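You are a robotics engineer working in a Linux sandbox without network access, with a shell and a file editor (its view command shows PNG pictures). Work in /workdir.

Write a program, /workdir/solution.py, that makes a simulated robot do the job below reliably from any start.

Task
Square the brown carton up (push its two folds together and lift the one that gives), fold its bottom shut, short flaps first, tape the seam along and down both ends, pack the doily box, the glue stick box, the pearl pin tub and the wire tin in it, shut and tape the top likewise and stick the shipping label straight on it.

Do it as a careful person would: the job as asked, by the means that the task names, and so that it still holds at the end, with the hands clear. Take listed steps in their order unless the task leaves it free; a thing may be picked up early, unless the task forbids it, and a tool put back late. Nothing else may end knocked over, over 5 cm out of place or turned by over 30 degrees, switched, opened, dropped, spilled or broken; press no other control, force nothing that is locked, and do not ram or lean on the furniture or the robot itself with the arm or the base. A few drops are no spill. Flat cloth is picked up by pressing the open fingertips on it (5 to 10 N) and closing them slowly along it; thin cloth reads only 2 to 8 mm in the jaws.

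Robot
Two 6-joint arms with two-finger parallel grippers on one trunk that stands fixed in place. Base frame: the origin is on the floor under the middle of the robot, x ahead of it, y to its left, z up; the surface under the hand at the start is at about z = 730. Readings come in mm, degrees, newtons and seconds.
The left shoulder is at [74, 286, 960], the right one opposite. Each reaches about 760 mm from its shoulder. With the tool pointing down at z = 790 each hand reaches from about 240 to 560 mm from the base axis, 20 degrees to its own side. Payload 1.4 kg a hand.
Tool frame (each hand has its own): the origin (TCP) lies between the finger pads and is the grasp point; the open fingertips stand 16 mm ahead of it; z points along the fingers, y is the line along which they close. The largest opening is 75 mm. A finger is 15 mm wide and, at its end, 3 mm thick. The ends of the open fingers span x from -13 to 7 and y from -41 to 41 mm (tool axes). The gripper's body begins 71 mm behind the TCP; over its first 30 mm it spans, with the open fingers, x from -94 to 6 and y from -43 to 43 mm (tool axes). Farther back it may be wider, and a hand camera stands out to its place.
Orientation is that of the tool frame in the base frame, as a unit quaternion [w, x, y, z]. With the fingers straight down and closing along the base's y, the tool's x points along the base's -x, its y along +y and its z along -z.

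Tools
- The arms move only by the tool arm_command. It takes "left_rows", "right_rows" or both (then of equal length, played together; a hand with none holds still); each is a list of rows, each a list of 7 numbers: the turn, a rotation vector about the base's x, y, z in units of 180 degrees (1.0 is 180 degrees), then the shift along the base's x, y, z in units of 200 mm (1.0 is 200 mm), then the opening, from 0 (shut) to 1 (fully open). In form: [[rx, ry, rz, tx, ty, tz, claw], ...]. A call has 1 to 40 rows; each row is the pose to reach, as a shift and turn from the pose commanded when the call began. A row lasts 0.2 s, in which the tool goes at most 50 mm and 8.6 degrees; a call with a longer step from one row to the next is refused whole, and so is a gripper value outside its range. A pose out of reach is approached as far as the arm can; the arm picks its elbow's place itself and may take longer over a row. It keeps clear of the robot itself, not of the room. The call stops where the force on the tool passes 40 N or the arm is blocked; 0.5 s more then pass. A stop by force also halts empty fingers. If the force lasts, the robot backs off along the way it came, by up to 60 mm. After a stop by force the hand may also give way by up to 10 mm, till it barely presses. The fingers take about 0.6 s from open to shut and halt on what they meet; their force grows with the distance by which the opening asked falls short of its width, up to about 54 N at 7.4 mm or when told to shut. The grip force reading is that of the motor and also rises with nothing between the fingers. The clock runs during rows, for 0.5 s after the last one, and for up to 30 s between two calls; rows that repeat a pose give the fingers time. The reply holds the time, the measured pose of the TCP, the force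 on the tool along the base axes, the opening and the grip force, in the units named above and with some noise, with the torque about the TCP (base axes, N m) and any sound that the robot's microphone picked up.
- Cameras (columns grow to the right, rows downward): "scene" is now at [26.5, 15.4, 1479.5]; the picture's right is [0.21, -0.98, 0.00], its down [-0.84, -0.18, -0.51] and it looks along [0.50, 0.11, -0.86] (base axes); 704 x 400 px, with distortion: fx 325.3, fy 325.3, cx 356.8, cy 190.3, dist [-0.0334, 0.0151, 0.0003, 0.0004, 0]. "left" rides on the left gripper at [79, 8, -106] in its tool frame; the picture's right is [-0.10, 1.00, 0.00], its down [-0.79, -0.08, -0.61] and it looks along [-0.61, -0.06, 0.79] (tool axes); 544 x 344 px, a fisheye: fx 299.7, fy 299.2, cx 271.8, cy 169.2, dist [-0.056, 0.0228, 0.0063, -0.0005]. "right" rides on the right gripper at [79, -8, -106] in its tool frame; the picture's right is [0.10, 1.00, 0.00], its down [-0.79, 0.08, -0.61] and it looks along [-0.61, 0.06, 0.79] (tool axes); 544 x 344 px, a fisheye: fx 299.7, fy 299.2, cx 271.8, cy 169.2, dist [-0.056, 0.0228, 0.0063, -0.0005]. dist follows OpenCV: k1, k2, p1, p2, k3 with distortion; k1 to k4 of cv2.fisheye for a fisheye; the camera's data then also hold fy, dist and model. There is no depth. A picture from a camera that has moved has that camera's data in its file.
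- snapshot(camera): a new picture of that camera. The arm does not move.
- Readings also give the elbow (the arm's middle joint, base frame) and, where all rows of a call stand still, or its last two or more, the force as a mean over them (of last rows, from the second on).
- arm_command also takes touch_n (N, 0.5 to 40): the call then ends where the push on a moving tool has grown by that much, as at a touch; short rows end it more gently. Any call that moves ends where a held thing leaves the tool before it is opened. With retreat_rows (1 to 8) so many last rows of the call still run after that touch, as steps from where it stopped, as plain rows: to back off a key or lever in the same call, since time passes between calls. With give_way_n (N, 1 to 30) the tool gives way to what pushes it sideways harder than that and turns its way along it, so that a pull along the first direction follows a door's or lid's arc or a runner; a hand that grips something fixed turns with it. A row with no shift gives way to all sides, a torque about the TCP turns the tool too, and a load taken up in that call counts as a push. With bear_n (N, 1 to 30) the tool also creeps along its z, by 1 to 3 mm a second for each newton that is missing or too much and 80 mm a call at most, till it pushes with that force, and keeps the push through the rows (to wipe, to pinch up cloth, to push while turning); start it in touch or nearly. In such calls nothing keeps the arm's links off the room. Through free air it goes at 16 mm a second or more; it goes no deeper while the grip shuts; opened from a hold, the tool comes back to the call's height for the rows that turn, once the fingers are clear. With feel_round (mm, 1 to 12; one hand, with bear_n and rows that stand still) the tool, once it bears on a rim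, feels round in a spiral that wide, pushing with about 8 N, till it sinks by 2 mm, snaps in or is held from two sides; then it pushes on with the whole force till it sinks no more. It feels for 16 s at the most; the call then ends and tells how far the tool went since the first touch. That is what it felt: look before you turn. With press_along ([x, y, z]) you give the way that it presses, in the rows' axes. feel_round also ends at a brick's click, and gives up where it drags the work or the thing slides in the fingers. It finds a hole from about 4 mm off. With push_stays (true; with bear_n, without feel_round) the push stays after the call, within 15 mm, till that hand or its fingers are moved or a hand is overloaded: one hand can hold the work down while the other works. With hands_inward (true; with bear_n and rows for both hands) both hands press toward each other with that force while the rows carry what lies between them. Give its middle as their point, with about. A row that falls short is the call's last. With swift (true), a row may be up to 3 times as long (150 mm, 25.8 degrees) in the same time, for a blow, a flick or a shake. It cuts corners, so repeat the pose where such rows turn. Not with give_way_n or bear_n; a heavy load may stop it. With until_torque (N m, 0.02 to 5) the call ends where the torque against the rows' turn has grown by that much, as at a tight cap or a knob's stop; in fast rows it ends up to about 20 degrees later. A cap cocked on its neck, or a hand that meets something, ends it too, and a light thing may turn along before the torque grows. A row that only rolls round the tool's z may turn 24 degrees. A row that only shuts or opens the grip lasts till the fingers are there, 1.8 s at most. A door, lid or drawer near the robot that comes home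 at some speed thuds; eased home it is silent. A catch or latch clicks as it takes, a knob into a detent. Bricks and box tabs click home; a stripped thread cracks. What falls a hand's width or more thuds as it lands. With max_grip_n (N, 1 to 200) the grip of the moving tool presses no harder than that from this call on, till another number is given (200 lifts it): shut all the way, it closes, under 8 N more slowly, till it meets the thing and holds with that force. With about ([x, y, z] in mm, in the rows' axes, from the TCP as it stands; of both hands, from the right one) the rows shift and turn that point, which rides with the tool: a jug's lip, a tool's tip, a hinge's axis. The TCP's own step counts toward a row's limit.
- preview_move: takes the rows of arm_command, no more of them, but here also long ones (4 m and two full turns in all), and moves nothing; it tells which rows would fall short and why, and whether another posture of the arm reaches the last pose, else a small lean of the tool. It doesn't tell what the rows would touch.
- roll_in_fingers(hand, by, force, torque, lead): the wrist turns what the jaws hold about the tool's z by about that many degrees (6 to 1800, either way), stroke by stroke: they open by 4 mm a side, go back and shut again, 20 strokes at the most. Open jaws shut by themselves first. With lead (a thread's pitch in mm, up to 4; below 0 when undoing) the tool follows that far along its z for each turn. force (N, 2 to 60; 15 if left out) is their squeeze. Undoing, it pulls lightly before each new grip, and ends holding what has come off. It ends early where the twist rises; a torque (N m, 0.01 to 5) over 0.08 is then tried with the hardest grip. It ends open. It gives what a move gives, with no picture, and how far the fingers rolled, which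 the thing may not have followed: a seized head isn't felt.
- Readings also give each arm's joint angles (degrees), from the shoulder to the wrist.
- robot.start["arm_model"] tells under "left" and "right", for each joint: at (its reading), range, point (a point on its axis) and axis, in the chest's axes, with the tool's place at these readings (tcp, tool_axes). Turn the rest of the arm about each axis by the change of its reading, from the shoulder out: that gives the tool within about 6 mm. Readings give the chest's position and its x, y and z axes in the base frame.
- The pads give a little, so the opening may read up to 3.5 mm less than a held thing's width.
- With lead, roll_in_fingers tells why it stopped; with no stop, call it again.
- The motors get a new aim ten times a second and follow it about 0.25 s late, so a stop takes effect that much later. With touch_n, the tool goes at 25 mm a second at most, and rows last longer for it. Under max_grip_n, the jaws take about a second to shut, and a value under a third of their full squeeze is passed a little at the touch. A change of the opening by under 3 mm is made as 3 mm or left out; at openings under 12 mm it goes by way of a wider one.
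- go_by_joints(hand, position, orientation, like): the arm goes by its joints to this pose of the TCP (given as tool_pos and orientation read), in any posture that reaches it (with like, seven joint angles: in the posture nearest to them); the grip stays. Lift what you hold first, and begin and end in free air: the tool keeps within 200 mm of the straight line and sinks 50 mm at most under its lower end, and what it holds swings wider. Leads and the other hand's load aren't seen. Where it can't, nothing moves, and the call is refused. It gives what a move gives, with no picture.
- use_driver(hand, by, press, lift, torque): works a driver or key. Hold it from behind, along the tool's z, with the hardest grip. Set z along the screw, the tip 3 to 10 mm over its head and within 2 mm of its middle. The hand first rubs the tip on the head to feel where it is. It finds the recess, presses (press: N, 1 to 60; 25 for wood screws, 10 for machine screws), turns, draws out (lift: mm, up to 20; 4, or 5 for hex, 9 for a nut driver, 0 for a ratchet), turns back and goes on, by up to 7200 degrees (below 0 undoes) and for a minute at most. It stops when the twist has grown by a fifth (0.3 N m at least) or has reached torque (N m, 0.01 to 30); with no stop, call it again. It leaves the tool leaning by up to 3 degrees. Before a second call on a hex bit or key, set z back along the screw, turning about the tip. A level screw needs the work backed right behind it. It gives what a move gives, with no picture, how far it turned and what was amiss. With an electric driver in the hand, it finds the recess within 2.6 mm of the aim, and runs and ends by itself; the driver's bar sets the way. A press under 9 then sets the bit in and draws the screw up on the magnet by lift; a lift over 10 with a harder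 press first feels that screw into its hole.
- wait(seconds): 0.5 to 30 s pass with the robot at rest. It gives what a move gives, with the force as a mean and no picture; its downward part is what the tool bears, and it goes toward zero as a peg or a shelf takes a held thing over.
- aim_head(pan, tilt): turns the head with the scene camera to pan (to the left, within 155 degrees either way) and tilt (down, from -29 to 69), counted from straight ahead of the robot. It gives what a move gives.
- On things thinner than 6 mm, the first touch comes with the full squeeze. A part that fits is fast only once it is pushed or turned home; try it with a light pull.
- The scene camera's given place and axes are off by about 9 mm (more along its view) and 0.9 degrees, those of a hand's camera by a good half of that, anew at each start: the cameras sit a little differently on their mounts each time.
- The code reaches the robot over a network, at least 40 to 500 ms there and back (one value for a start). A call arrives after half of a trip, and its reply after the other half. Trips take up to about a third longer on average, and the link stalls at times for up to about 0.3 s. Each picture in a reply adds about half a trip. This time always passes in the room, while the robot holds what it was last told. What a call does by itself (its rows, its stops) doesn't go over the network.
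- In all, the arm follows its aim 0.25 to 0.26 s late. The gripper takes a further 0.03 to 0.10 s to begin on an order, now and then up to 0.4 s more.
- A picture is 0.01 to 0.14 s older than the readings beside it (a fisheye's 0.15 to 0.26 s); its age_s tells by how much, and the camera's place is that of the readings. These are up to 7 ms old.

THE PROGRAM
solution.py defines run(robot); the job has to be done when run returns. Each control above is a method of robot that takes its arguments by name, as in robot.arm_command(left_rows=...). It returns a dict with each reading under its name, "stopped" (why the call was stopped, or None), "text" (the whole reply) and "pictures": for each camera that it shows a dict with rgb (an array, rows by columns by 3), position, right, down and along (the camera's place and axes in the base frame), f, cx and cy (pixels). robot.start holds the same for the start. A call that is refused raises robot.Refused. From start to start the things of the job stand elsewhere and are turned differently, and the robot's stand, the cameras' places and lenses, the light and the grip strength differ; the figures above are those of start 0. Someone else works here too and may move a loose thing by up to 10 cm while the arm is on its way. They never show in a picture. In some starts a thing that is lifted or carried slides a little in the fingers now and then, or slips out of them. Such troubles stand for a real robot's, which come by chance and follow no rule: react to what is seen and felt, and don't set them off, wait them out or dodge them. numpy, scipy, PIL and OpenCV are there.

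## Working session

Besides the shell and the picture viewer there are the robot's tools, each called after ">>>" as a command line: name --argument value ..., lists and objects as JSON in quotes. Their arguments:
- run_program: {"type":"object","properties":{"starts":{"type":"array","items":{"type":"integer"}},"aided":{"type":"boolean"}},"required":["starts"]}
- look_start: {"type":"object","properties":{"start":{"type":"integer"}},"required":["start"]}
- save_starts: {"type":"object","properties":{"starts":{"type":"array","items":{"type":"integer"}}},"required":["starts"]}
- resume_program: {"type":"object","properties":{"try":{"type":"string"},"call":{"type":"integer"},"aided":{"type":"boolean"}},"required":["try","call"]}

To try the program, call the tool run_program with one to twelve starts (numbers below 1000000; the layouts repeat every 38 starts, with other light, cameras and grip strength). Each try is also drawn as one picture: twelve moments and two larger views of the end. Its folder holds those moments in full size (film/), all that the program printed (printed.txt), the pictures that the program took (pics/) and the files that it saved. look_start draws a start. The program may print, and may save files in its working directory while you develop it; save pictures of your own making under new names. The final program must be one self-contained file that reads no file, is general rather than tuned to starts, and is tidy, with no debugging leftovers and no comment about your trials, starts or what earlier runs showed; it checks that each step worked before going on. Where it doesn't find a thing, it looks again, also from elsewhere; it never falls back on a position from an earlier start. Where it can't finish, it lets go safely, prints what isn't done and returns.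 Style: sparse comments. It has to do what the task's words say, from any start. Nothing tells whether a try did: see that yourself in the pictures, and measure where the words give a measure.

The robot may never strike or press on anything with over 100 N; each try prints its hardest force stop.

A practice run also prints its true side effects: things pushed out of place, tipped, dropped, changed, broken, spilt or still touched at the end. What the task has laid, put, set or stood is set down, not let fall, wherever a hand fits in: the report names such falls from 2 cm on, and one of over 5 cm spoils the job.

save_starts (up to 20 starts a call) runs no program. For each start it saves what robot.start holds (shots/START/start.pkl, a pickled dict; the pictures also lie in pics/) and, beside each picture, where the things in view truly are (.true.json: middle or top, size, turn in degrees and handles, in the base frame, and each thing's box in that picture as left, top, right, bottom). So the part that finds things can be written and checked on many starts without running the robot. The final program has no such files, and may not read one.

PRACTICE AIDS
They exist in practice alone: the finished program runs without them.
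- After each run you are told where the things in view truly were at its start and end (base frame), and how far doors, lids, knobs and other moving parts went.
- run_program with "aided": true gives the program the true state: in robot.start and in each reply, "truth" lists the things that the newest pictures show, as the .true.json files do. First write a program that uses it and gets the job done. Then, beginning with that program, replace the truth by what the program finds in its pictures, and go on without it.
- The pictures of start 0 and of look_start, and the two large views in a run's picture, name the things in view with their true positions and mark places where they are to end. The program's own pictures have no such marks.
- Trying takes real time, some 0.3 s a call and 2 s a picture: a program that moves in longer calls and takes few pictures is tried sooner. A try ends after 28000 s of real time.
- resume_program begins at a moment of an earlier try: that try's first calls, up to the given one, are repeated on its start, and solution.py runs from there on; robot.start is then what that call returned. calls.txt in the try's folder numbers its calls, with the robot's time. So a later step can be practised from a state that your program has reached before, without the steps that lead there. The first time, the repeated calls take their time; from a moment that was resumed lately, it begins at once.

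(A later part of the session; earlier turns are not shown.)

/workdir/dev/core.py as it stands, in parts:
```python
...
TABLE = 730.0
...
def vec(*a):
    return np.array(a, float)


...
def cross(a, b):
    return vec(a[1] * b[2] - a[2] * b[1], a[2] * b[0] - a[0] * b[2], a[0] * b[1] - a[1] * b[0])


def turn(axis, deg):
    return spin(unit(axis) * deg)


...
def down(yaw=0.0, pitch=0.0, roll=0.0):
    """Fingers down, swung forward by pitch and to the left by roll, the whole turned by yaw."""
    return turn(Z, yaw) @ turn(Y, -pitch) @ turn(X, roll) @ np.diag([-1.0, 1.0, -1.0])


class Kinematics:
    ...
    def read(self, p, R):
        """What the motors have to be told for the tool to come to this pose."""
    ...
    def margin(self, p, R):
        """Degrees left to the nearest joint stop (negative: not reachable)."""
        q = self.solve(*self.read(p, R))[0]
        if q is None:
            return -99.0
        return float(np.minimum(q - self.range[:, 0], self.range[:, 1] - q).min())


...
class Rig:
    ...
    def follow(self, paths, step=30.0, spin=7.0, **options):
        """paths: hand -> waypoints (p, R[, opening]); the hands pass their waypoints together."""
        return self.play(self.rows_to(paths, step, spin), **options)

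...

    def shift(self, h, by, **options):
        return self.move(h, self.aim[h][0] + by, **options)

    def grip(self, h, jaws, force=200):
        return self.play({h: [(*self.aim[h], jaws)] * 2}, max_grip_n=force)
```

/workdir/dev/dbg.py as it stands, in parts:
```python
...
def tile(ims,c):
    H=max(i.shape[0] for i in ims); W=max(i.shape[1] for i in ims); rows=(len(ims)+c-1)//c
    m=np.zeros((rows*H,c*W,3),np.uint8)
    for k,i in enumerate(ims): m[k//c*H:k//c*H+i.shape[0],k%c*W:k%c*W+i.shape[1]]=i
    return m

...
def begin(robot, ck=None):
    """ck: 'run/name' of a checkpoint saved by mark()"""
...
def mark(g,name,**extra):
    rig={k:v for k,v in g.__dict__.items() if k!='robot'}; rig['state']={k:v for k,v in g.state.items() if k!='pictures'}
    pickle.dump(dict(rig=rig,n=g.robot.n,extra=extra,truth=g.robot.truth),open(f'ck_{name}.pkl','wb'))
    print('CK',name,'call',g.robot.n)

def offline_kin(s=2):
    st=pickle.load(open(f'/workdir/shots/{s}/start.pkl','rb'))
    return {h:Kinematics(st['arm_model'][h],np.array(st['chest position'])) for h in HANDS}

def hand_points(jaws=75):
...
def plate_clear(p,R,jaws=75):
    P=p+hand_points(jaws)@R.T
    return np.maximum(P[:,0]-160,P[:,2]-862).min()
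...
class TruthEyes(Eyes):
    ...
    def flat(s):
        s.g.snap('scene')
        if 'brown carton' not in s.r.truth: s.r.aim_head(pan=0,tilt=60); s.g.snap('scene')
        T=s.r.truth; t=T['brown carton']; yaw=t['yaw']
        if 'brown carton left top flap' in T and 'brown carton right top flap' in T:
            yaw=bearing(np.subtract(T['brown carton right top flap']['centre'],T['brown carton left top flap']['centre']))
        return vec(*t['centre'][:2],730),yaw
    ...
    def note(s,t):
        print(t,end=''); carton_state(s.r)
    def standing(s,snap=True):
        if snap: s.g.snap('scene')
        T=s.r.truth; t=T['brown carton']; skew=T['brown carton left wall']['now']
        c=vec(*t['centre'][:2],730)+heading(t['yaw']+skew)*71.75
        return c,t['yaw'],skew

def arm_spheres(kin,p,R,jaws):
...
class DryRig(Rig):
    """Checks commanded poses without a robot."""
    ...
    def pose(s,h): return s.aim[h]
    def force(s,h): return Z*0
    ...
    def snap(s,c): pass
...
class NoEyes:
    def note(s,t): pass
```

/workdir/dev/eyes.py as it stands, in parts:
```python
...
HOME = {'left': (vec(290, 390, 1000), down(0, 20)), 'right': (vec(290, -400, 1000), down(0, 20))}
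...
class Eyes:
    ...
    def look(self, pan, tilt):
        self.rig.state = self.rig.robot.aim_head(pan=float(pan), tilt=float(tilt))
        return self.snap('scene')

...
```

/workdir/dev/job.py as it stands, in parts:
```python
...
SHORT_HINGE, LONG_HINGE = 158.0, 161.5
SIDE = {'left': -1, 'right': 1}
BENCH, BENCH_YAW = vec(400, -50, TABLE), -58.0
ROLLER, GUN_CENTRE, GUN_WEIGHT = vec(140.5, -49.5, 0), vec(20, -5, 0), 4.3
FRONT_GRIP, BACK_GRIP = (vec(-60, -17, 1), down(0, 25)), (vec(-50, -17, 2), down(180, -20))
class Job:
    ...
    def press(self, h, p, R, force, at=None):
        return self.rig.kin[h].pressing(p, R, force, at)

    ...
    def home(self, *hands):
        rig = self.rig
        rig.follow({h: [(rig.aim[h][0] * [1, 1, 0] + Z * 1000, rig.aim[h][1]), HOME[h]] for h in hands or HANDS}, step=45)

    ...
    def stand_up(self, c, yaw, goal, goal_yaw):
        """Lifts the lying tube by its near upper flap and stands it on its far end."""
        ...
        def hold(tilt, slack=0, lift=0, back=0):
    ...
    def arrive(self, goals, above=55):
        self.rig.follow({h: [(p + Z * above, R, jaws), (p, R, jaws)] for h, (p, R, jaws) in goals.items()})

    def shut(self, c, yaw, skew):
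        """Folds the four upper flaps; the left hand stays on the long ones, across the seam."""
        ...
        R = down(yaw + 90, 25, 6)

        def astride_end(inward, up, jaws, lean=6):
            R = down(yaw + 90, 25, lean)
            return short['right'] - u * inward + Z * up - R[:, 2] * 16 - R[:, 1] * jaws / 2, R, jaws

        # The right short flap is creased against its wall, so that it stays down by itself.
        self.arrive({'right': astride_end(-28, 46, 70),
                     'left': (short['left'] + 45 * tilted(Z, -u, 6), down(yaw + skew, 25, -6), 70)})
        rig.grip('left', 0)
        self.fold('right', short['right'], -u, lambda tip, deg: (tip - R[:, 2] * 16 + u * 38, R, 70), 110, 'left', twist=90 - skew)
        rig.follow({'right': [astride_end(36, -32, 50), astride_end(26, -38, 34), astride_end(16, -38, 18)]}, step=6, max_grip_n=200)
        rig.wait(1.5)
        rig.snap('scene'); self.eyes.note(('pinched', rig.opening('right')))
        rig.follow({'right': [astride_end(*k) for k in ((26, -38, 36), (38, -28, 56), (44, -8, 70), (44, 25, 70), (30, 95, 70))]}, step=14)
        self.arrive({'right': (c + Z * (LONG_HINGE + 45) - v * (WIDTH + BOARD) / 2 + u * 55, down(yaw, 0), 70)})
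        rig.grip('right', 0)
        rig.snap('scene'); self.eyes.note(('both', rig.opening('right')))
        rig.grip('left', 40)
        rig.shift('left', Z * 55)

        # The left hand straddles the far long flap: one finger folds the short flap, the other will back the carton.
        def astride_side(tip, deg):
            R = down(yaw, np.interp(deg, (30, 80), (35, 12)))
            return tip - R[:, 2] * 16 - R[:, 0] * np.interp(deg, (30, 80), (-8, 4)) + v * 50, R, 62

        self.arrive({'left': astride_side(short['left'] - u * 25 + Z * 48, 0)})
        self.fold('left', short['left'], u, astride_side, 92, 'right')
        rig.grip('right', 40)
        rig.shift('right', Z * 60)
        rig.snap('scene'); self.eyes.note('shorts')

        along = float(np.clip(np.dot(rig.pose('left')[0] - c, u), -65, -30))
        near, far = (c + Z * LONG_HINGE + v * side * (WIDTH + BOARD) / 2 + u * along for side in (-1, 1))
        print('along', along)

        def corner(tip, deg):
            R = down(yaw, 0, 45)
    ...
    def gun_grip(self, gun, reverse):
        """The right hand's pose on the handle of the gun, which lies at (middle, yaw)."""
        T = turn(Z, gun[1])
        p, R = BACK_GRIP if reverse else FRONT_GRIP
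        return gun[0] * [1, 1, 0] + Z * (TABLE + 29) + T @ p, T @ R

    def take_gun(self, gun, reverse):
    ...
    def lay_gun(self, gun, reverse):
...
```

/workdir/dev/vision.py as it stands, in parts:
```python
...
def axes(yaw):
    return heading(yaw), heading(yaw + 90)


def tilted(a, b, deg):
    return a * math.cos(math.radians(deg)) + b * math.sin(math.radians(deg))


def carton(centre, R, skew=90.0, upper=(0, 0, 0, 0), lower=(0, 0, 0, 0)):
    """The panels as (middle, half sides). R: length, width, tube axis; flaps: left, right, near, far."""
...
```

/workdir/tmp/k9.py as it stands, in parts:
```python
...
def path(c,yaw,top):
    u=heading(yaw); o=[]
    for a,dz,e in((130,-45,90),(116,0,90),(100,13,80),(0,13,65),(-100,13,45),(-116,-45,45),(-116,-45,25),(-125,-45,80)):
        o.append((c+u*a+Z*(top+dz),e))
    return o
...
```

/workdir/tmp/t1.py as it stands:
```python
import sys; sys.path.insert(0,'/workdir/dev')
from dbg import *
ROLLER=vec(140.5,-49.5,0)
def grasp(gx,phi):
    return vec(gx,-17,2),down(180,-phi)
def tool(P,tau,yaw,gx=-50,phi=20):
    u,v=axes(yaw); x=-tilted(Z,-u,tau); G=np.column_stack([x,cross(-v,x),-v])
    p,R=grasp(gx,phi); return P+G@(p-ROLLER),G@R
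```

View /workdir/tmp/a.png

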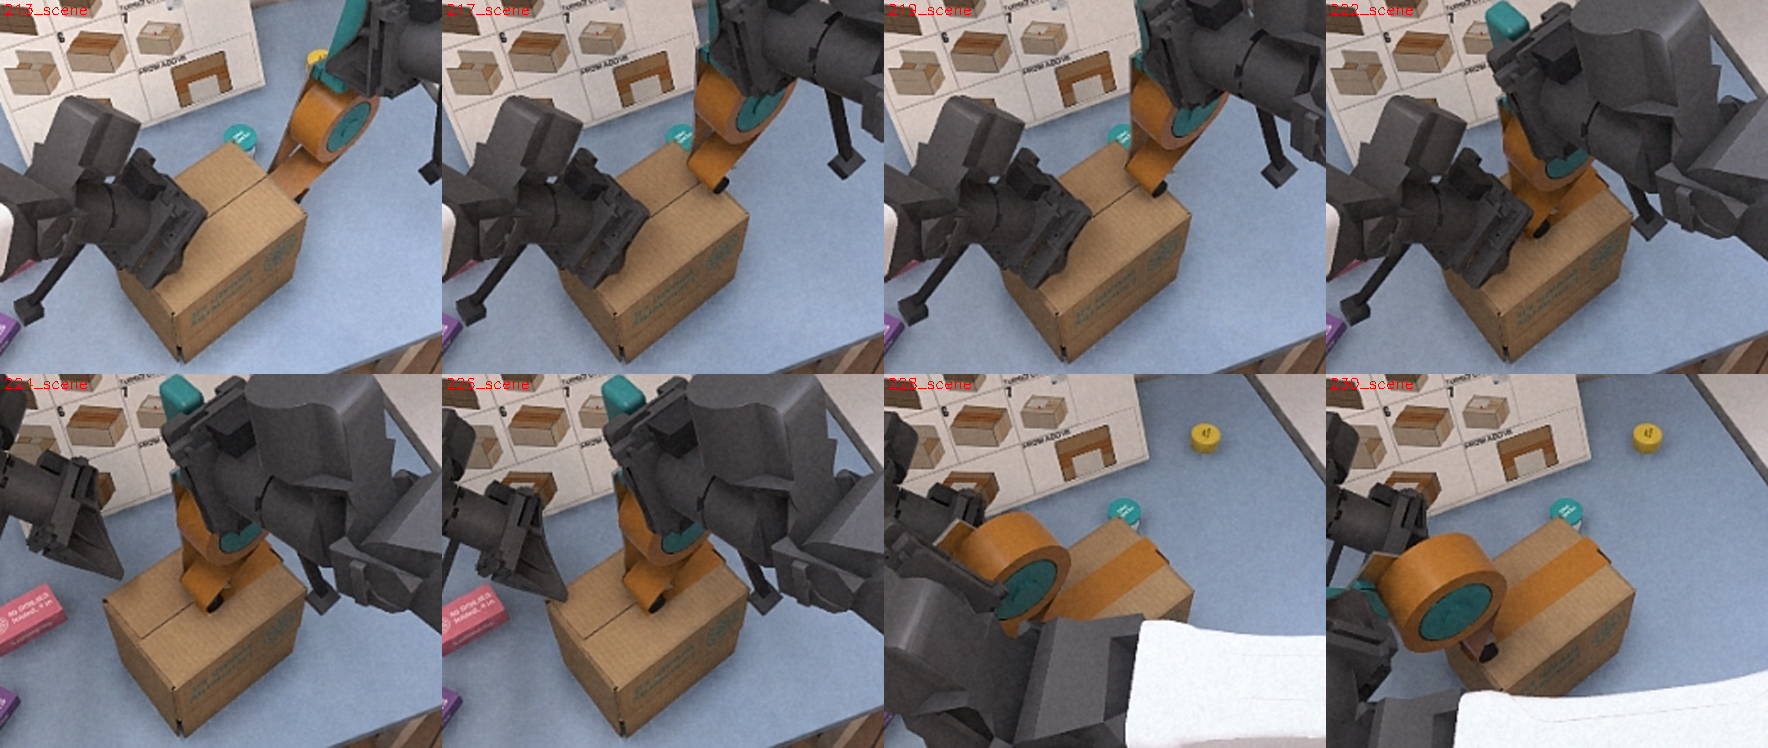

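```bash
cd /workdir; cp solution.py tmp/tape2.py; cat > tmp/d1.py <<'E'
import sys,io,contextlib; sys.path.insert(0,'/workdir/dev')
from dbg import *
from job import *
for c in (vec(400,-50,730),vec(420,-50,663)):
    g=DryRig(verbose=2); j=Job(g,NoEyes())
    j.shut(c,-45,80)
E
python3 tmp/d1.py; grep -n "" dev/job.py | sed -n 128,178p | cut -c1-60 | grep -n "follow\|arrive\|fold(\|move\|shift" | cut -d: -f2-
```

```text
   arrive:128 < shut:142 {'r': 12, 'l': 17} gap 143 plate 109
   shut:144 < <module>:6 {'l': 29} gap 150 plate 118
   fold:122 < shut:145 {'r': 27, 'l': 23} gap 105 plate 118
   fold:122 < shut:145 {'r': 26, 'l': 23} gap 114 plate 118
   fold:122 < shut:145 {'r': 31, 'l': 23} gap 80 plate 118
   shut:146 < <module>:6 {'r': 48} gap 70 plate 199
   shut:149 < <module>:6 {'r': 22} gap 71 plate 200
   arrive:128 < shut:150 {'r': 4} gap -1 plate 178
   shut:151 < <module>:6 {'r': 17} gap 16 plate 178
   shut:153 < <module>:6 {'l': 23} gap 16 plate 114
   shut:154 < <module>:6 {'l': 11} gap 37 plate 132
   arrive:128 < shut:161 {'l': 15} gap 50 plate 118
   fold:122 < shut:162 {'l': 57, 'r': 15} gap 73 plate 117
   fold:122 < shut:162 {'l': 52, 'r': 15} gap 74 plate 118
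   fold:122 < shut:162 {'l': 28, 'r': 16} gap 54 plate 128
   shut:163 < <module>:6 {'r': 17} gap 55 plate 177
   shut:164 < <module>:6 {'r': 3} gap 58 plate 193
along -58.383595686656534
   shut:175 < <module>:6 {'r': 13} gap 67 plate 109
   arrive:128 < shut:176 {'r': 22} gap 93 plate 65
   fold:122 < shut:177 {'r': 23, 'l': 28} gap 27 plate 64
   fold:122 < shut:177 {'r': 24, 'l': 28} gap 36 plate 63
   fold:122 < shut:177 {'r': 24, 'l': 29} gap 43 plate 58
   shut:178 < <module>:6 {'r': 23} gap 77 plate 39
   shut:186 < <module>:6 {'l': 29} gap 97 plate 132
   fold:122 < shut:188 {'l': 60, 'r': 23} gap 111 plate 39
   fold:122 < shut:188 {'l': 59, 'r': 23} gap 120 plate 42
   fold:122 < shut:188 {'l': 58, 'r': 23} gap 99 plate 39
   shut:190 < <module>:6 {'l': 47, 'r': 23} gap 52 plate 48
   arrive:128 < shut:142 {'r': 26, 'l': 27} gap 149 plate 69
   shut:144 < <module>:6 {'l': 38} gap 157 plate 69
   fold:122 < shut:145 {'r': 38, 'l': 26} gap 103 plate 69
   fold:122 < shut:145 {'r': 37, 'l': 26} gap 113 plate 74
   fold:122 < shut:145 {'r': 42, 'l': 26} gap 80 plate 69
   shut:146 < <module>:6 {'r': 58} gap 69 plate 219
   shut:149 < <module>:6 {'r': 35} gap 71 plate 220
   arrive:128 < shut:150 {'r': 18} gap 1 plate 166
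   shut:151 < <module>:6 {'r': 29} gap 18 plate 167
   shut:153 < <module>:6 {'l': 27} gap 18 plate 69
   shut:154 < <module>:6 {'l': 26} gap 39 plate 89
   arrive:128 < shut:161 {'l': 31} gap 50 plate 77
   fold:122 < shut:162 {'l': 50, 'r': 27} gap 72 plate 84
   fold:122 < shut:162 {'l': 57, 'r': 27} gap 74 plate 104
   fold:122 < shut:162 {'l': 39, 'r': 28} gap 55 plate 121
   shut:163 < <module>:6 {'r': 29} gap 55 plate 167
   shut:164 < <module>:6 {'r': 16} gap 57 plate 167
along -59.34131633860521
   shut:175 < <module>:6 {'r': 26} gap 67 plate 99
   arrive:128 < shut:176 {'r': 14} gap 93 plate 59
   fold:122 < shut:177 {'r': 15, 'l': 39} gap 27 plate 64
   fold:122 < shut:177 {'r': 17, 'l': 39} gap 35 plate 51
   fold:122 < shut:177 {'r': 19, 'l': 39} gap 43 plate 26
   shut:178 < <module>:6 {'r': 22} gap 76 plate 13
   shut:186 < <module>:6 {'l': 40} gap 96 plate 136
   fold:122 < shut:188 {'l': 61, 'r': 22} gap 109 plate 13
   fold:122 < shut:188 {'l': 62, 'r': 23} gap 119 plate 21
   fold:122 < shut:188 {'l': 55, 'r': 22} gap 102 plate 13
   shut:190 < <module>:6 {'l': 55, 'r': 22} gap 52 plate 15
128:        self.rig.follow({h: [(p + Z * above, R, jaws), (
142:        self.arrive({'right': astride_end(-28, 46, 70),
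145:        self.fold('right', short['right'], -u, lambda ti
146:        rig.follow({'right': [astride_end(36, -32, 50), 
149:        rig.follow({'right': [astride_end(*k) for k in (
150:        self.arrive({'right': (c + Z * (LONG_HINGE + 45)
154:        rig.shift('left', Z * 55)
161:        self.arrive({'left': astride_side(short['left'] 
162:        self.fold('left', short['left'], u, astride_side
164:        rig.shift('right', Z * 60)
175:        rig.move('right', *corner(near - v * 45 + u * 80
176:        self.arrive({'right': corner(near - v * 22 + Z *
177:        self.fold('right', near, v, corner, 93, 'left', 
178:        rig.move('right', *self.press('right', *rig.pose
```

```bash
cd /workdir; cat > tmp/t4.py <<'E'
import sys; sys.path.insert(0,'/workdir/dev')
from dbg import *
from job import *
import itertools
K=offline_kin()
c=vec(400,-50,730); yaw=-45; u,v=axes(yaw)
for lp,lr in ((25,-6),(15,-6),(35,-6),(25,-12)):
  L=(c+Z*SHORT_HINGE-u*101.75+45*tilted(Z,-u,6),down(yaw+90,lp,lr),0)
  for a,pi,flip in itertools.product((55,70),(-15,0,15),(0,180)):
    p=c+Z*(LONG_HINGE+45)-v*71.75+u*a; R=down(yaw,pi)@turn(Z,flip)
    A=arm_spheres(K['left'],*L); B=arm_spheres(K['right'],p,R,70)
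    if B is None: continue
    D=np.linalg.norm(A[0][:,None]-B[0],axis=2)-A[1][:,None]-B[1]; i,k=np.unravel_index(D.argmin(),D.shape)
    print(lp,lr,a,pi,flip,'m',round(K['left'].margin(*L[:2])),round(K['right'].margin(p,R)),'gap',round(D.min()),i,k,len(A[1]))
E
python3 tmp/t4.py | awk '$9>-20' | head -50
```

```text
25 -6 55 -15 0 m 23 10 gap 30 0 37 40
25 -6 55 -15 180 m 23 8 gap 33 0 39 40
25 -6 55 0 0 m 23 17 gap 16 0 37 40
25 -6 55 0 180 m 23 16 gap 8 0 1 40
25 -6 55 15 0 m 23 23 gap 28 0 37 40
25 -6 55 15 180 m 23 22 gap -32 0 1 40
25 -6 70 -15 0 m 23 8 gap 43 0 37 40
25 -6 70 -15 180 m 23 6 gap 44 0 39 40
25 -6 70 0 0 m 23 16 gap 24 0 37 40
25 -6 70 0 180 m 23 13 gap 23 0 2 40
25 -6 70 15 0 m 23 23 gap 30 0 37 40
25 -6 70 15 180 m 23 20 gap -18 0 1 40
15 -6 55 -15 0 m 25 10 gap 52 0 37 40
15 -6 55 -15 180 m 25 8 gap 50 24 31 40
15 -6 55 0 0 m 25 17 gap 42 0 37 40
15 -6 55 0 180 m 25 16 gap 15 0 0 40
15 -6 55 15 0 m 25 23 gap 41 38 37 40
15 -6 55 15 180 m 25 22 gap -27 0 0 40
15 -6 70 -15 0 m 25 8 gap 62 0 37 40
15 -6 70 -15 180 m 25 6 gap 65 24 31 40
15 -6 70 0 0 m 25 16 gap 49 0 37 40
15 -6 70 0 180 m 25 13 gap 31 0 1 40
15 -6 70 15 0 m 25 23 gap 51 24 37 40
15 -6 70 15 180 m 25 20 gap -12 0 0 40
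35 -6 55 -15 0 m 20 10 gap 19 0 37 40
35 -6 55 -15 180 m 20 8 gap 19 0 39 40
35 -6 55 0 0 m 20 17 gap -3 0 37 40
35 -6 55 0 180 m 20 16 gap 2 0 2 40
35 -6 55 15 0 m 20 23 gap 8 0 37 40
35 -6 55 15 180 m 20 22 gap -39 0 2 40
35 -6 70 -15 0 m 20 8 gap 34 0 37 40
35 -6 70 -15 180 m 20 6 gap 32 0 39 40
35 -6 70 0 0 m 20 16 gap 9 0 37 40
35 -6 70 0 180 m 20 13 gap 17 0 2 40
35 -6 70 15 0 m 20 23 gap 11 0 37 40
35 -6 70 15 180 m 20 20 gap -24 0 2 40
25 -12 55 -15 0 m 27 10 gap 47 0 37 40
25 -12 55 -15 180 m 27 8 gap 49 0 39 40
25 -12 55 0 0 m 27 17 gap 30 0 37 40
25 -12 55 0 180 m 27 16 gap 26 0 1 40
25 -12 55 15 0 m 27 23 gap 36 0 37 40
25 -12 55 15 180 m 27 22 gap -14 0 1 40
25 -12 70 -15 0 m 27 8 gap 60 0 37 40
25 -12 70 -15 180 m 27 6 gap 61 0 39 40
25 -12 70 0 0 m 27 16 gap 40 0 37 40
25 -12 70 0 180 m 27 13 gap 40 0 2 40
25 -12 70 15 0 m 27 23 gap 41 0 37 40
25 -12 70 15 180 m 27 20 gap 1 0 1 40
```

```bash
cd /workdir; python3 - <<'E'
s=open('dev/core.py').read()
s=s.replace('''    def shift(self, h, by, **options):''','''    def eased(self, h, p, R, margin=14):
        """The pose, with the fingers swung away from the shoulder as far as the joints need it."""
        kin = self.kin[h]
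        axis = cross(p - kin.base, Z)
        return p, max((turn(axis, deg) @ R for deg in range(0, 46, 5)), key=lambda R: min(kin.margin(p, R), margin))

    def rise(self, h, height, aside=(0, 0, 0), **options):
        """Straight up at first, then eased."""
        p, R = self.aim[h]
        return self.follow({h: [(p + Z * min(height, 30), R), self.eased(h, p + Z * height + aside, R)]}, **options)

    def shift(self, h, by, **options):''')
open('dev/core.py','w').write(s)
s=open('dev/job.py').read()
s=s.replace("vec(400, -50, TABLE), -58.0","vec(400, -50, TABLE), -45.0")
s=s.replace("self.rig.follow({h: [(p + Z * above, R, jaws), (p, R, jaws)] for h, (p, R, jaws) in goals.items()})",
 "self.rig.follow({h: [(*self.rig.eased(h, p + Z * above, R), jaws), (p + Z * 25, R), (p, R)] for h, (p, R, jaws) in goals.items()})")
s=s.replace("down(yaw + skew, 25, -6), 70)","down(yaw + skew, 20, -6), 70)")
s=s.replace("+ u * 55, down(yaw, 0), 70)","+ u * 62, down(yaw, 15), 70)")
s=s.replace("""        rig.grip('left', 40)
        rig.shift('left', Z * 55)""","""        rig.grip('left', 40)
        rig.rise('left', 55)""")
s=s.replace("""        rig.grip('right', 40)
        rig.shift('right', Z * 60)""","""        rig.grip('right', 40)
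        rig.rise('right', 60)""")
s+='''
    def roller(self):
        p, R = self.rig.pose('right')
        return p + R @ BACK_GRIP[1].T @ (ROLLER - BACK_GRIP[0])

    def tape(self, c, yaw, level):
        """Runs the gun up the right wall, along the seam and down the left wall, while the left hand holds the carton."""
        rig = self.rig
        u, v = axes(yaw)
        top = c + Z * level
        end = LENGTH / 2 + BOARD + 13

        def gun(along, up, tilt, force=0 * Z):
            x = -tilted(Z, -u, tilt)
            G = np.column_stack([x, cross(-v, x), -v])
            at = top + u * along + Z * up
            return self.press('right', at + G @ (BACK_GRIP[0] - ROLLER), G @ BACK_GRIP[1], force, at)

        def across(up, force=0 * Z):
            R, tip = down(yaw, 42), top - u * 65 + Z * up
            return *self.press('left', tip - R[:, 2] * 16 - R[:, 0] * 7, R, force, tip), 56

        def beside(up, force=0 * Z):
            R, tip = down(yaw, 32, -40), top - u * 55 + v * 58 + Z * up
            return *self.press('left', tip - R[:, 2] * 16, R, force, tip), 0

        def draw(hold, *way):
            rig.follow({'right': [gun(*w) for w in way],
                        'left': [hold(0, -Z * 17 - 0.8 * u * np.dot(w[3], u)) for w in way]}, step=7)
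            d = self.roller() - top; self.eyes.note((way[-1][:3], vec(d @ u, d @ v, d[2]), rig.force('right'), rig.force('left')))

        rig.follow({'left': [across(130), across(50)]}, step=40)
        rig.follow({'left': [across(up, -Z * f) for up, f in ((35, 2), (15, 10), (0, 16), (0, 20))]}, step=8)
        rig.follow({'right': [gun(end + 70, 60, -5), gun(end + 35, -55, -10)]})
        rig.snap('scene')
        draw(across, (end + 12, -55, -10, 0 * Z), (end, -55, -10, -u * 6))
        draw(across, (end, -15, -10, -u * 6), (end, -5, -8, -u * 2), (end - 2, 8, -3, 0 * Z), (end - 10, 18, 3, 0 * Z), (end - 24, 18, 8, 0 * Z))
        draw(across, (end - 26, 13, 10, -Z * 6), (15, 13, 10, -Z * 6))
        rig.snap('scene')
        p, R = across(50)[:2]
        rig.follow({'left': [across(0), across(25), (p - u * 30 + v * 30, R), beside(45)]}, step=14)
        rig.follow({'left': [beside(8), beside(0, -Z * 17)]}, step=8)
        rig.snap('scene')
        draw(beside, (-50, 13, 22, -Z * 6), (-85, 13, 32, -Z * 6))
        rig.snap('scene')
        draw(beside, (-96, 13, 36, -Z * 2), (-end, 12, 42, 0 * Z), (-end - 8, -2, 46, 0 * Z), (-end - 6, -14, 48, 0 * Z))
        draw(beside, (-end, -14, 48, u * 5))
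        draw(beside, (-end, -55, 48, u * 5))
        rig.snap('scene')
        if rig.robot: self.mark('end')
        for t in (42, 35, 28, 20):
            draw(beside, (-end, -55, t, u * 4))
        draw(beside, (-end - 35, -55, 20, 0 * Z))
        rig.snap('scene')
        draw(beside, (-end - 40, 45, 20, 0 * Z))
        rig.snap('scene')
        rig.follow({'left': [beside(0), beside(40)]})
        rig.follow({'right': [gun(0, 70, 10), gun(200, 70, 0)]})
'''
open('dev/job.py','w').write(s)
E
cat > solution.py <<'E'
import sys; sys.path.insert(0,'/workdir/dev'); sys.path.insert(0,'/workdir/tmp')
from dbg import *
from job import *
def run(robot):
    robot,g,ex=begin(robot,'049/squared'); robot.quiet=2; robot.strict=True
    e=TruthEyes(g); j=Job(g,e); j.mark=lambda n: mark(g,n)
    try:
        j.home('right'); j.stand_up(*e.flat(),BENCH,BENCH_YAW); j.home(); mark(g,'stood')
        j.shut(*e.standing()); j.home(); mark(g,'shut')
        gun=e.gun(); j.take_gun(gun,False); park=(j.gun_grip(gun,False)[0]-turn(Z,64)@FRONT_GRIP[0],64); j.lay_gun(park,False); j.home('right'); j.take_gun(e.gun(),True)
        g.shift('right',Z*60); e.look(0,60); c,yaw,skew=e.standing(); mark(g,'gun',c=c,yaw=yaw,park=park)
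        j.tape(c,yaw,163.25); j.home('left'); g.snap('scene'); mark(g,'taped',park=park)
    except Halt: g.snap('scene')
if __name__=='__main__':
    g=DryRig(verbose=1); j=Job(g,NoEyes()); j.shut(BENCH,BENCH_YAW,80); j.home()
    gun=(vec(497,-400,759),16); g.state['right_moment']=0; j.take_gun(gun,False); park=(j.gun_grip(gun,False)[0]-turn(Z,64)@FRONT_GRIP[0],64); j.lay_gun(park,False); j.home('right'); j.take_gun(park,True)
    g.shift('right',Z*60); g.verbose=2; j.tape(BENCH,BENCH_YAW,163.25); j.home('left')
E
python3 solution.py
```

```text
   arrive:128 < shut:150 {'r': 17} gap 15 plate 154
along -58.569349798482826
gun grip 0 [0. 0. 2.]
gun hang [0. 0. 0.] [ 0. -0. -0.] [0. 0. 0.] 0
   home:24 < <module>:16 {'r': 0} gap 496 plate 129
gun grip 0 [0. 0. 2.]
   tape:251 < <module>:17 {'l': 26} gap 279 plate 122
   tape:252 < <module>:17 {'l': 54} gap 274 plate 59
   tape:253 < <module>:17 {'r': 27} gap 158 plate 203
   draw:247 < tape:255 {'r': 35, 'l': 54} gap 109 plate 59
   draw:247 < tape:256 {'r': 35, 'l': 54} gap 96 plate 60
   draw:247 < tape:257 {'r': 59, 'l': 54} gap 59 plate 60
   tape:260 < <module>:17 {'l': 29} gap 37 plate 63
   tape:261 < <module>:17 {'l': 30} gap 82 plate 192
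   draw:247 < tape:263 {'r': 51, 'l': 38} gap 65 plate 159
   draw:247 < tape:265 {'r': 31, 'l': 38} gap 39 plate 122
   draw:247 < tape:266 {'r': 26, 'l': 34} gap 57 plate 124
   draw:247 < tape:267 {'r': 26, 'l': 34} gap 73 plate 93
   draw:247 < tape:271 {'r': 27, 'l': 35} gap 70 plate 95
   draw:247 < tape:271 {'r': 32, 'l': 35} gap 69 plate 101
   draw:247 < tape:271 {'r': 38, 'l': 35} gap 68 plate 108
   draw:247 < tape:271 {'r': 46, 'l': 35} gap 65 plate 114
   draw:247 < tape:272 {'r': 48, 'l': 35} gap 59 plate 114
   draw:247 < tape:274 {'r': 51, 'l': 38} gap 59 plate 121
   tape:276 < <module>:17 {'l': 30} gap 53 plate 192
   tape:277 < <module>:17 {'r': 43} gap 29 plate 218
   home:24 < <module>:17 {'l': 17} gap 221 plate 129
```

```bash
cd /workdir; python3 - <<'E'
s=open('dev/job.py').read()
s=s.replace("[(rig.aim[h][0] * [1, 1, 0] + Z * 1000, rig.aim[h][1]), HOME[h]]","[rig.eased(h, rig.aim[h][0] * [1, 1, 0] + Z * max(1000, rig.aim[h][0][2]), rig.aim[h][1]), HOME[h]]")
open('dev/job.py','w').write(s)
E
python3 solution.py | head -6
```

```text
   arrive:128 < shut:150 {'r': 17} gap 15 plate 154
along -58.569349798482826
gun grip 0 [0. 0. 2.]
gun hang [0. 0. 0.] [ 0. -0. -0.] [0. 0. 0.] 0
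gun grip 0 [0. 0. 2.]
   tape:251 < <module>:17 {'l': 26} gap 279 plate 122
```

>>> resume_program --try "runs/049_start2" --call 79 --aided true

```text
start 2: the program ran to its end; ended at 312 s after 112 calls; force stops 0; side effects: kit tape gun is still touched; picture: runs/065_start2/film.png
truly, at the start (base frame, mm): brown carton middle [386.0, 0.0, 732.0], turned -88.0 degrees; doily box middle [496.0, 194.0, 746.0], turned -64.0 degrees; brown carton inside top [347.0, -1.0, 803.0], turned -88.0 degrees; glue stick box middle [346.0, 247.0, 741.0], turned -36.0 degrees; pearl pin tub middle [630.0, -142.0, 747.0], turned 127.0 degrees; wire tin middle [788.0, -315.0, 743.0], turned 159.0 degrees; shipping label middle [539.0, 330.0, 805.0], turned -91.0 degrees; doily ruffle middle [202.0, 558.0, 769.0], turned -16.0 degrees; doily ruffle middle [285.0, 574.0, 769.0], turned 31.0 degrees; doily ruffle middle [186.0, 643.0, 769.0], turned -157.0 degrees; doily ruffle middle [268.0, 659.0, 769.0], turned -110.0 degrees; ribbon bow middle [390.0, 595.0, 762.0], turned 101.0 degrees; teal tape gun middle [497.0, -400.0, 759.0], turned 16.0 degrees; pick board middle [277.0, 617.0, 743.0], turned -79.0 degrees; doily ruffle middle [351.0, 675.0, 769.0], turned -63.0 degrees; brown carton right bottom flap middle [315.0, -173.0, 734.0], turned to -0.0 degrees (shut 90.0, open 0.0)
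truly, at the end (base frame, mm): brown carton middle [353.0, -109.0, 846.0], turned -46.0 degrees; doily box middle [496.0, 194.0, 746.0], turned -64.0 degrees; brown carton inside top [405.0, -60.0, 886.0], turned -46.0 degrees; glue stick box middle [346.0, 247.0, 741.0], turned -36.0 degrees; pearl pin tub middle [630.0, -142.0, 747.0], turned 127.0 degrees; wire tin middle [788.0, -315.0, 743.0], turned 159.0 degrees; shipping label middle [539.0, 330.0, 805.0], turned -91.0 degrees; teal tape gun middle [580.0, -240.0, 1110.0], turned 50.0 degrees; doily ruffle middle [285.0, 574.0, 769.0], turned 31.0 degrees; doily ruffle middle [202.0, 558.0, 769.0], turned -16.0 degrees; brown carton right bottom flap middle [453.0, -109.0, 888.0], turned to 90.8 degrees (shut 90.0, open 0.0); ribbon bow middle [390.0, 595.0, 762.0], turned 101.0 degrees; brown carton right wall middle [477.0, -136.0, 846.0], turned to 87.5 degrees (shut 90.0, open 0.0); pick board middle [277.0, 617.0, 743.0], turned -79.0 degrees; doily ruffle middle [268.0, 659.0, 769.0], turned -110.0 degrees; doily ruffle middle [186.0, 643.0, 769.0], turned -157.0 degrees
truly, parts that move: brown carton right bottom flap turns from 90 (shut) to 0 (open) degrees: -0 at the start, -0 to 159.1 on the way, 90.8 at the end; brown carton back bottom flap turns from 90 (shut) to 0 (open) degrees: 0 at the start, -1.3 to 90.4 on the way, 90.3 at the end; brown carton left wall turns from 90 (shut) to 0 (open) degrees: 2 at the start, 2 to 135 on the way, 87.5 at the end; brown carton back wall turns from 90 (shut) to 0 (open) degrees: 178 at the start, 45 to 178 on the way, 92.5 at the end; brown carton left top flap turns from 90 (shut) to 0 (open) degrees: 0 at the start, 0 to 0 on the way, 0 at the end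; brown carton back top flap turns from 90 (shut) to 0 (open) degrees: 0 at the start, -5.3 to 3.5 on the way, -0.5 at the end; brown carton front top flap turns from 90 (shut) to 0 (open) degrees: 0 at the start, -1 to 6.7 on the way, 6.7 at the end; brown carton left bottom flap turns from 90 (shut) to 0 (open) degrees: 0 at the start, -5.1 to 98 on the way, 90 at the end
array([108.1,  -0.7, -53.8]), array([ 7.1, -7.6, -4.4]), array([-8.9, 10.9, 29.8]))   T c[348, -112, 846] y-46 t90 bbf=90 fbf=90 ftf=6 lbf=90 lw=87 rbf=91
  #168 HEARD rip
((92.5, 18, 8), array([88. , -1.4, 16.9]), array([ 2.5, -0.2, -2.9]), array([-4.1,  6.8, 28.4]))   T c[349, -112, 846] y-46 t90 bbf=90 fbf=90 ftf=7 lbf=90 lw=88 rbf=91
  #169 HEARD rip, rip, rip
((15, 13, 10), array([22.6, -3.2,  8.5]), array([2.3, 0.5, 2.8]), array([-4.2,  5.9, 27. ]))   T c[349, -112, 846] y-46 t90 bbf=90 fbf=90 ftf=7 lbf=90 lw=88 rbf=91
  #174 HEARD rip, rip, rip
((-85, 13, 32), array([-84.4,  -4. ,  10. ]), array([0.2, 0.6, 2. ]), array([-0.2,  2.7, 26.4]))   T c[350, -111, 846] y-46 t90 bbf=90 btf=-3 fbf=90 ftf=7 lbf=90 lw=88 rbf=91
  #176 HEARD rip
((-122.5, -14, 48), array([-122.9,    0.5,  -11.9]), array([-0.1,  0.6, -3.3]), array([-0.3,  3.1, 27.3]))   T c[350, -111, 846] y-46 t90 bbf=90 btf=-3 fbf=90 ftf=7 lbf=90 lw=88 rbf=91
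  #177 HEARD rip
((-116.5, -14, 48), array([-110.2,   -3.5,  -12.1]), array([-4.5,  2.9, -4.2]), array([ 3.5,  0.3, 26.4]))   T c[349, -112, 846] y-46 t90 bbf=90 btf=-4 fbf=90 ftf=7 lbf=90 lw=88 rbf=91
  #178 HEARD rip
((-116.5, -55, 48), array([-109.8,   -2.1,  -50.6]), array([-5.3,  3.7, -2.7]), array([ 3.3, -0.6, 26.6]))   T c[349, -112, 846] y-46 t90 bbf=90 btf=-4 fbf=90 ftf=7 lbf=90 lw=88 rbf=91
CK end call 179
  #180 HEARD snap
((-116.5, -55, 42), array([-110.1,   -1.8,  -51.7]), array([-4.2,  4. , -4.4]), array([ 3.2,  0.3, 27.7]))   T c[349, -112, 846] y-46 t90 bbf=90 btf=-5 fbf=90 ftf=7 lbf=90 lw=88 rbf=91
((-116.5, -55, 35), array([-112. ,   -0.5,  -51.8]), array([-4.2,  6.2, -3.4]), array([ 0.8,  0.4, 26.4]))   T c[349, -113, 846] y-46 t90 bbf=90 btf=-5 fbf=90 ftf=7 lbf=90 lw=88 rbf=91
((-116.5, -55, 28), array([-113.7,    5. ,  -49.7]), array([-4.7,  5.5,  0. ]), array([ 1.9,  0.1, 26.6]))   T c[349, -113, 846] y-46 t90 bbf=90 btf=-5 fbf=90 ftf=7 lbf=90 lw=88 rbf=91
((-116.5, -55, 20), array([-115.9,   12.4,  -42.9]), array([-5.3,  6.1,  1.7]), array([ 1.4,  0.4, 26.9]))   T c[349, -113, 846] y-46 t90 bbf=90 btf=-5 fbf=90 ftf=7 lbf=90 lw=88 rbf=91
((-151.5, -55, 20), array([-151.3,    0.7,  -54.2]), array([ 1.1, -1.5, -4.2]), array([ 0.9,  2.5, 27.4]))   T c[348, -113, 846] y-46 t90 bbf=90 btf=-5 fbf=90 ftf=7 lbf=90 lw=88 rbf=91
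((-156.5, 45, 20), array([-155.7,    1.9,   46.4]), array([-0.8, -3.7, -6.6]), array([ 0.2,  1.5, 26.7]))   T c[348, -113, 846] y-46 t90 bbf=90 btf=-5 fbf=90 ftf=7 lbf=90 lw=88 rbf=91
CK taped call 191
```

```bash
cd /workdir; head -c 3200 runs/065_start2/printed.txt | cut -c1-190 | tail -n 12; grep CK runs/065_start2/printed.txt; python3 - <<'E'
import glob,cv2,sys
sys.path.insert(0,'dev')
from dbg import tile
fs=sorted(glob.glob('runs/065_start2/pics/*scene.png'))[-8:]
cv2.imwrite('tmp/a.png',tile([cv2.resize(cv2.imread(f)[70:290,220:480],None,fx=1.7,fy=1.7,interpolation=cv2.INTER_CUBIC) for f in fs],4))
E
```

```text
(93, array([ 4.1, -5.8,  2.3]), -21, array([-7.7,  8.4, 26.3]), array([-0.8,  1.8, 11.7]))   T c[354, -104, 846] y-46 t90 bbf=90 btf=2 fbf=90 lbf=90 lw=87 rbf=91
  #137 arm_  L [376.9  25.6 904.4] F[-1.1 -0.1  2.3] o0.0 g43.3 R [305.9 -53.  893. ] F[0.7 1.2 2. ] o71.8 g1.8  stopped in row 4 (right hand): the held thing left the tool; the commanded po
CK shut call 139
   gun [497.0, -400.0, 759.0] 16.0 0
gun grip 21.9 [-0.1 -0.3  2.6]
gun hang [ 0.7 -0.7  3.3] [-0.1 -0.4  0.1] [-0.1 -0.5 -2.7] [-0.36, 0.1, 0.01]
   gun [458.0, -372.0, 759.0] 63.0 0
gun grip 21.9 [-0.1  0.2  2.5]
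CK gun call 162
((116.5, -55, -10), array([108.1,  -0.7, -53.8]), array([ 7.1, -7.6, -4.4]), array([-8.9, 10.9, 29.8]))   T c[348, -112, 846] y-46 t90 bbf=90 fbf=90 ftf=6 lbf=90 lw=87 rbf=91
  #168 HEARD rip
((92.5, 18, 8), array([88. , -1.4, 16.9]), array([ 2.5, -0.2, -2.9]), array([-4.1,  6.8, 28.4]))   T c[349, -112, 846] y-46 t90 bbf=90 fbf=90 ftf=7 lbf=90 lw=88 rbf
CK stood call 89
CK shut call 139
CK gun call 162
CK end call 179
CK taped call 191
```

View /workdir/tmp/a.png

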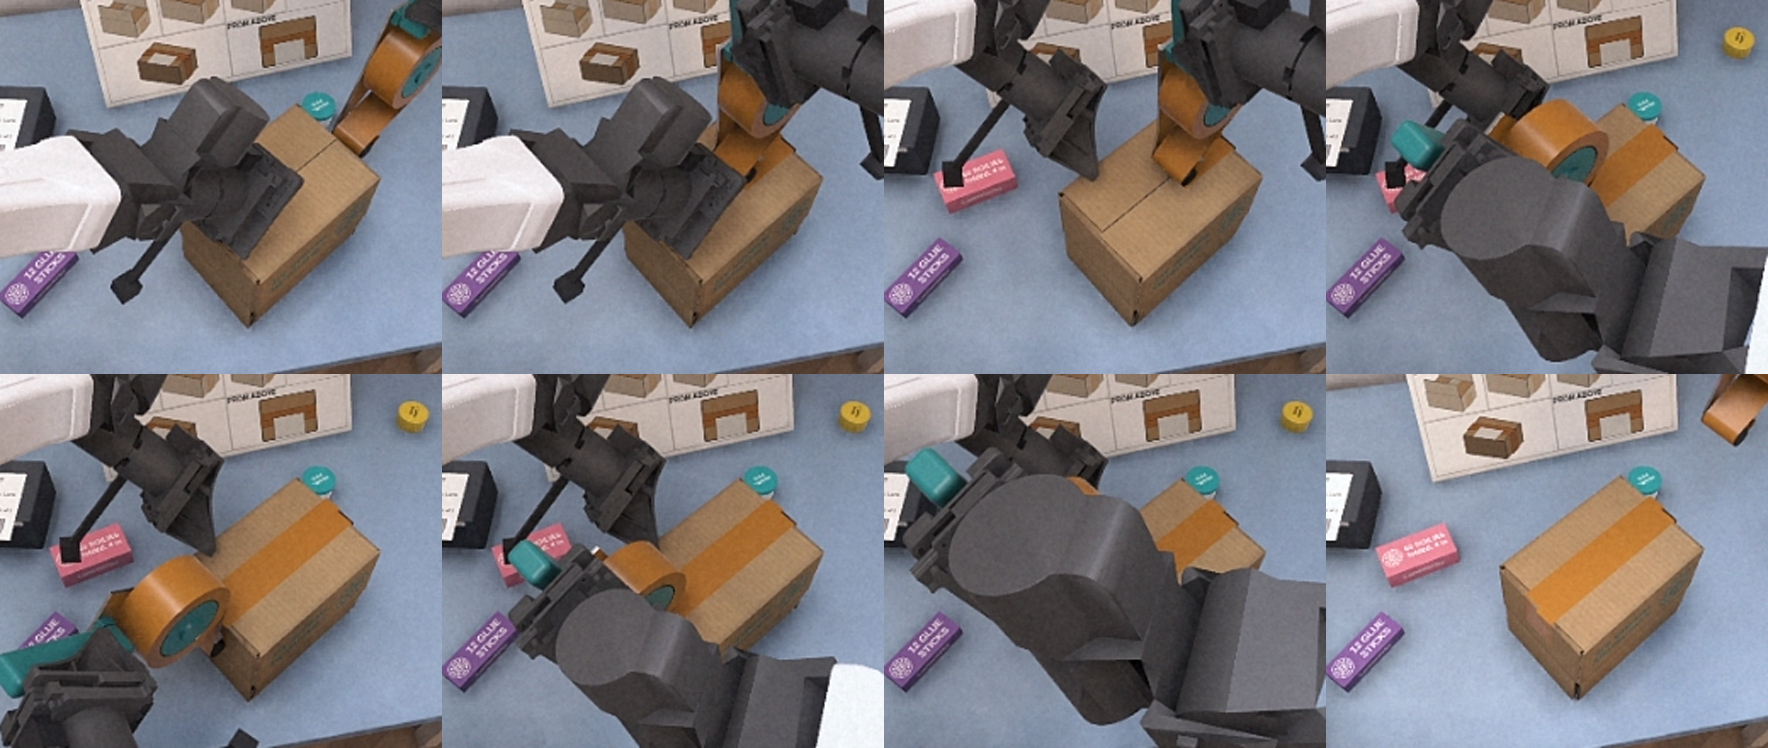

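```bash
cd /workdir; cat > tmp/f1.py <<'E'
import sys; sys.path.insert(0,'/workdir/dev')
from dbg import *
from job import *
import itertools
K=offline_kin(); HP=hand_points(70)
def clamp(h,mid,yaw,phi,alpha,opt):
    u,v=axes(yaw); inw=-u*SIDE[h]; d=tilted(-Z,v,phi); z=tilted(inw,d,alpha); e=tilted(d,-inw,alpha)
    x=-e*opt; R=np.column_stack([x,cross(z,x),z]); tip=mid-inw*103.5
    return tip-z*16-x*(7 if opt>0 else -8),R
for opt,alpha in ((1,30),(1,40),(1,48),(-1,20),(-1,30)):
  print('opt',opt,'alpha',alpha)
  for mid,yaw in ((vec(400,-50,845),-45),(vec(400,-30,845),-65),(vec(380,0,845),-90),(vec(380,0,803),-90),(vec(380,0,785),-90),(vec(400,-50,785),-45)):
    s=''
    for phi in range(-30,136,15):
        P={h:clamp(h,mid,yaw,phi,alpha,opt) for h in HANDS}
        m=min(K[h].margin(*P[h]) for h in HANDS)
        low=min((P[h][0]+HP@P[h][1].T)[:,2].min() for h in HANDS)-730; pl=min(plate_clear(*P[h]) for h in HANDS)
        s+=f'{m:4.0f}'+('T' if low<8 else 'P' if pl<10 else ' ')
    print(f'{mid[0]:.0f},{mid[2]:.0f},{yaw}',s)
print('            ',''.join(f'{p:4d} ' for p in range(-30,136,15)))
E
python3 tmp/f1.py
```

```text
opt 1 alpha 30
400,845,-45  -99  -99  -99  -99  -99P -99P -99P -99P -99P -99P -99P -99T
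400,845,-65  -99  -42  -34  -25  -16  -10  -25  -39  -51  -60  -70  -75T
380,845,-90   24   24   23   23   24   24   15   -7  -27  -44  -58  -69T
380,803,-90   24T  24T  23   23T  24T  24T   7T -14T -32  -47T -60T -70T
380,785,-90   24T  24T  23T  23T  24T  24T   4T -16T -34T -48T -60T -70T
400,785,-45  -99T -99T -99T -99T -99T -99T -99T -99T -99T -99T -99T -99T
opt 1 alpha 40
400,845,-45  -99  -99  -99  -99  -99  -36  -21P -12P -99P -99P -99P -99T
400,845,-65  -99  -33  -29  -23  -17   -8  -17  -38P -54P -66P -74P -79T
380,845,-90   23   22   21   21   22   23   13  -14  -36  -53  -65  -74T
380,803,-90   23   22   21   21   22   23T   2T -22T -41  -55T -66T -74T
380,785,-90   23T  22T  21   21T  22T  23T  -1T -24T -42T -56T -66T -74T
400,785,-45  -99T -99T -99P -99T -99T -36T -21T -23T -99T -99T -99T -99T
opt 1 alpha 48
400,845,-45  -99  -99  -99  -99  -53  -45  -34P -13P -34P -70P -83P -99T
400,845,-65  -99  -29  -27  -24  -19  -11   -5  -32P -53P -68P -77P -83T
380,845,-90   21   20   19   19   19   21   11  -19  -43  -59  -70  -77T
380,803,-90   21   20   19   19   19   21   -1  -27  -47  -61T -70T -77T
380,785,-90   21T  20   19   19   19T  21T  -5T -30T -48T -61T -69T -76T
400,785,-45  -99T -99  -99  -99  -53T -45T -34T -13T -40T -72T -99T -99T
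opt -1 alpha 20
400,845,-45  -99  -99  -99  -99  -99  -99  -99P -99P -99P -99P -99P -99T
400,845,-65  -99  -35  -20  -30  -42  -55  -51  -41P -52P -60P -73P -80T
380,845,-90   15   17   19   21   23   20    3  -21  -41  -54  -64  -70T
380,803,-90   15   17   19   21   23   17   -8  -30  -46  -57T -64T -70T
380,785,-90   15T  17T  19T  21T  23T  13T -12  -32T -47T -57T -64T -69T
400,785,-45  -99T -99T -99T -99T -99T -99T -99P -99T -99T -99T -99T -99T
opt -1 alpha 30
400,845,-45  -99  -99  -99  -99  -52  -56  -36  -25P -47P -72P -99P -99T
400,845,-65  -99  -22   -6  -12  -18  -23  -26  -32P -49P -73P -85P -88T
380,845,-90   24   27   29   32   26   17    4  -26  -48  -61  -69  -74T
380,803,-90   24   27   29   32   25   18  -10  -35  -52  -63T -69T -73T
380,785,-90   24   27   29   32   25   14  -14  -38T -53T -62T -68T -72T
400,785,-45  -99  -99  -99  -99  -52  -56P -36P -21T -50T -99T -99T -99T
              -30  -15    0   15   30   45   60   75   90  105  120  135 
```

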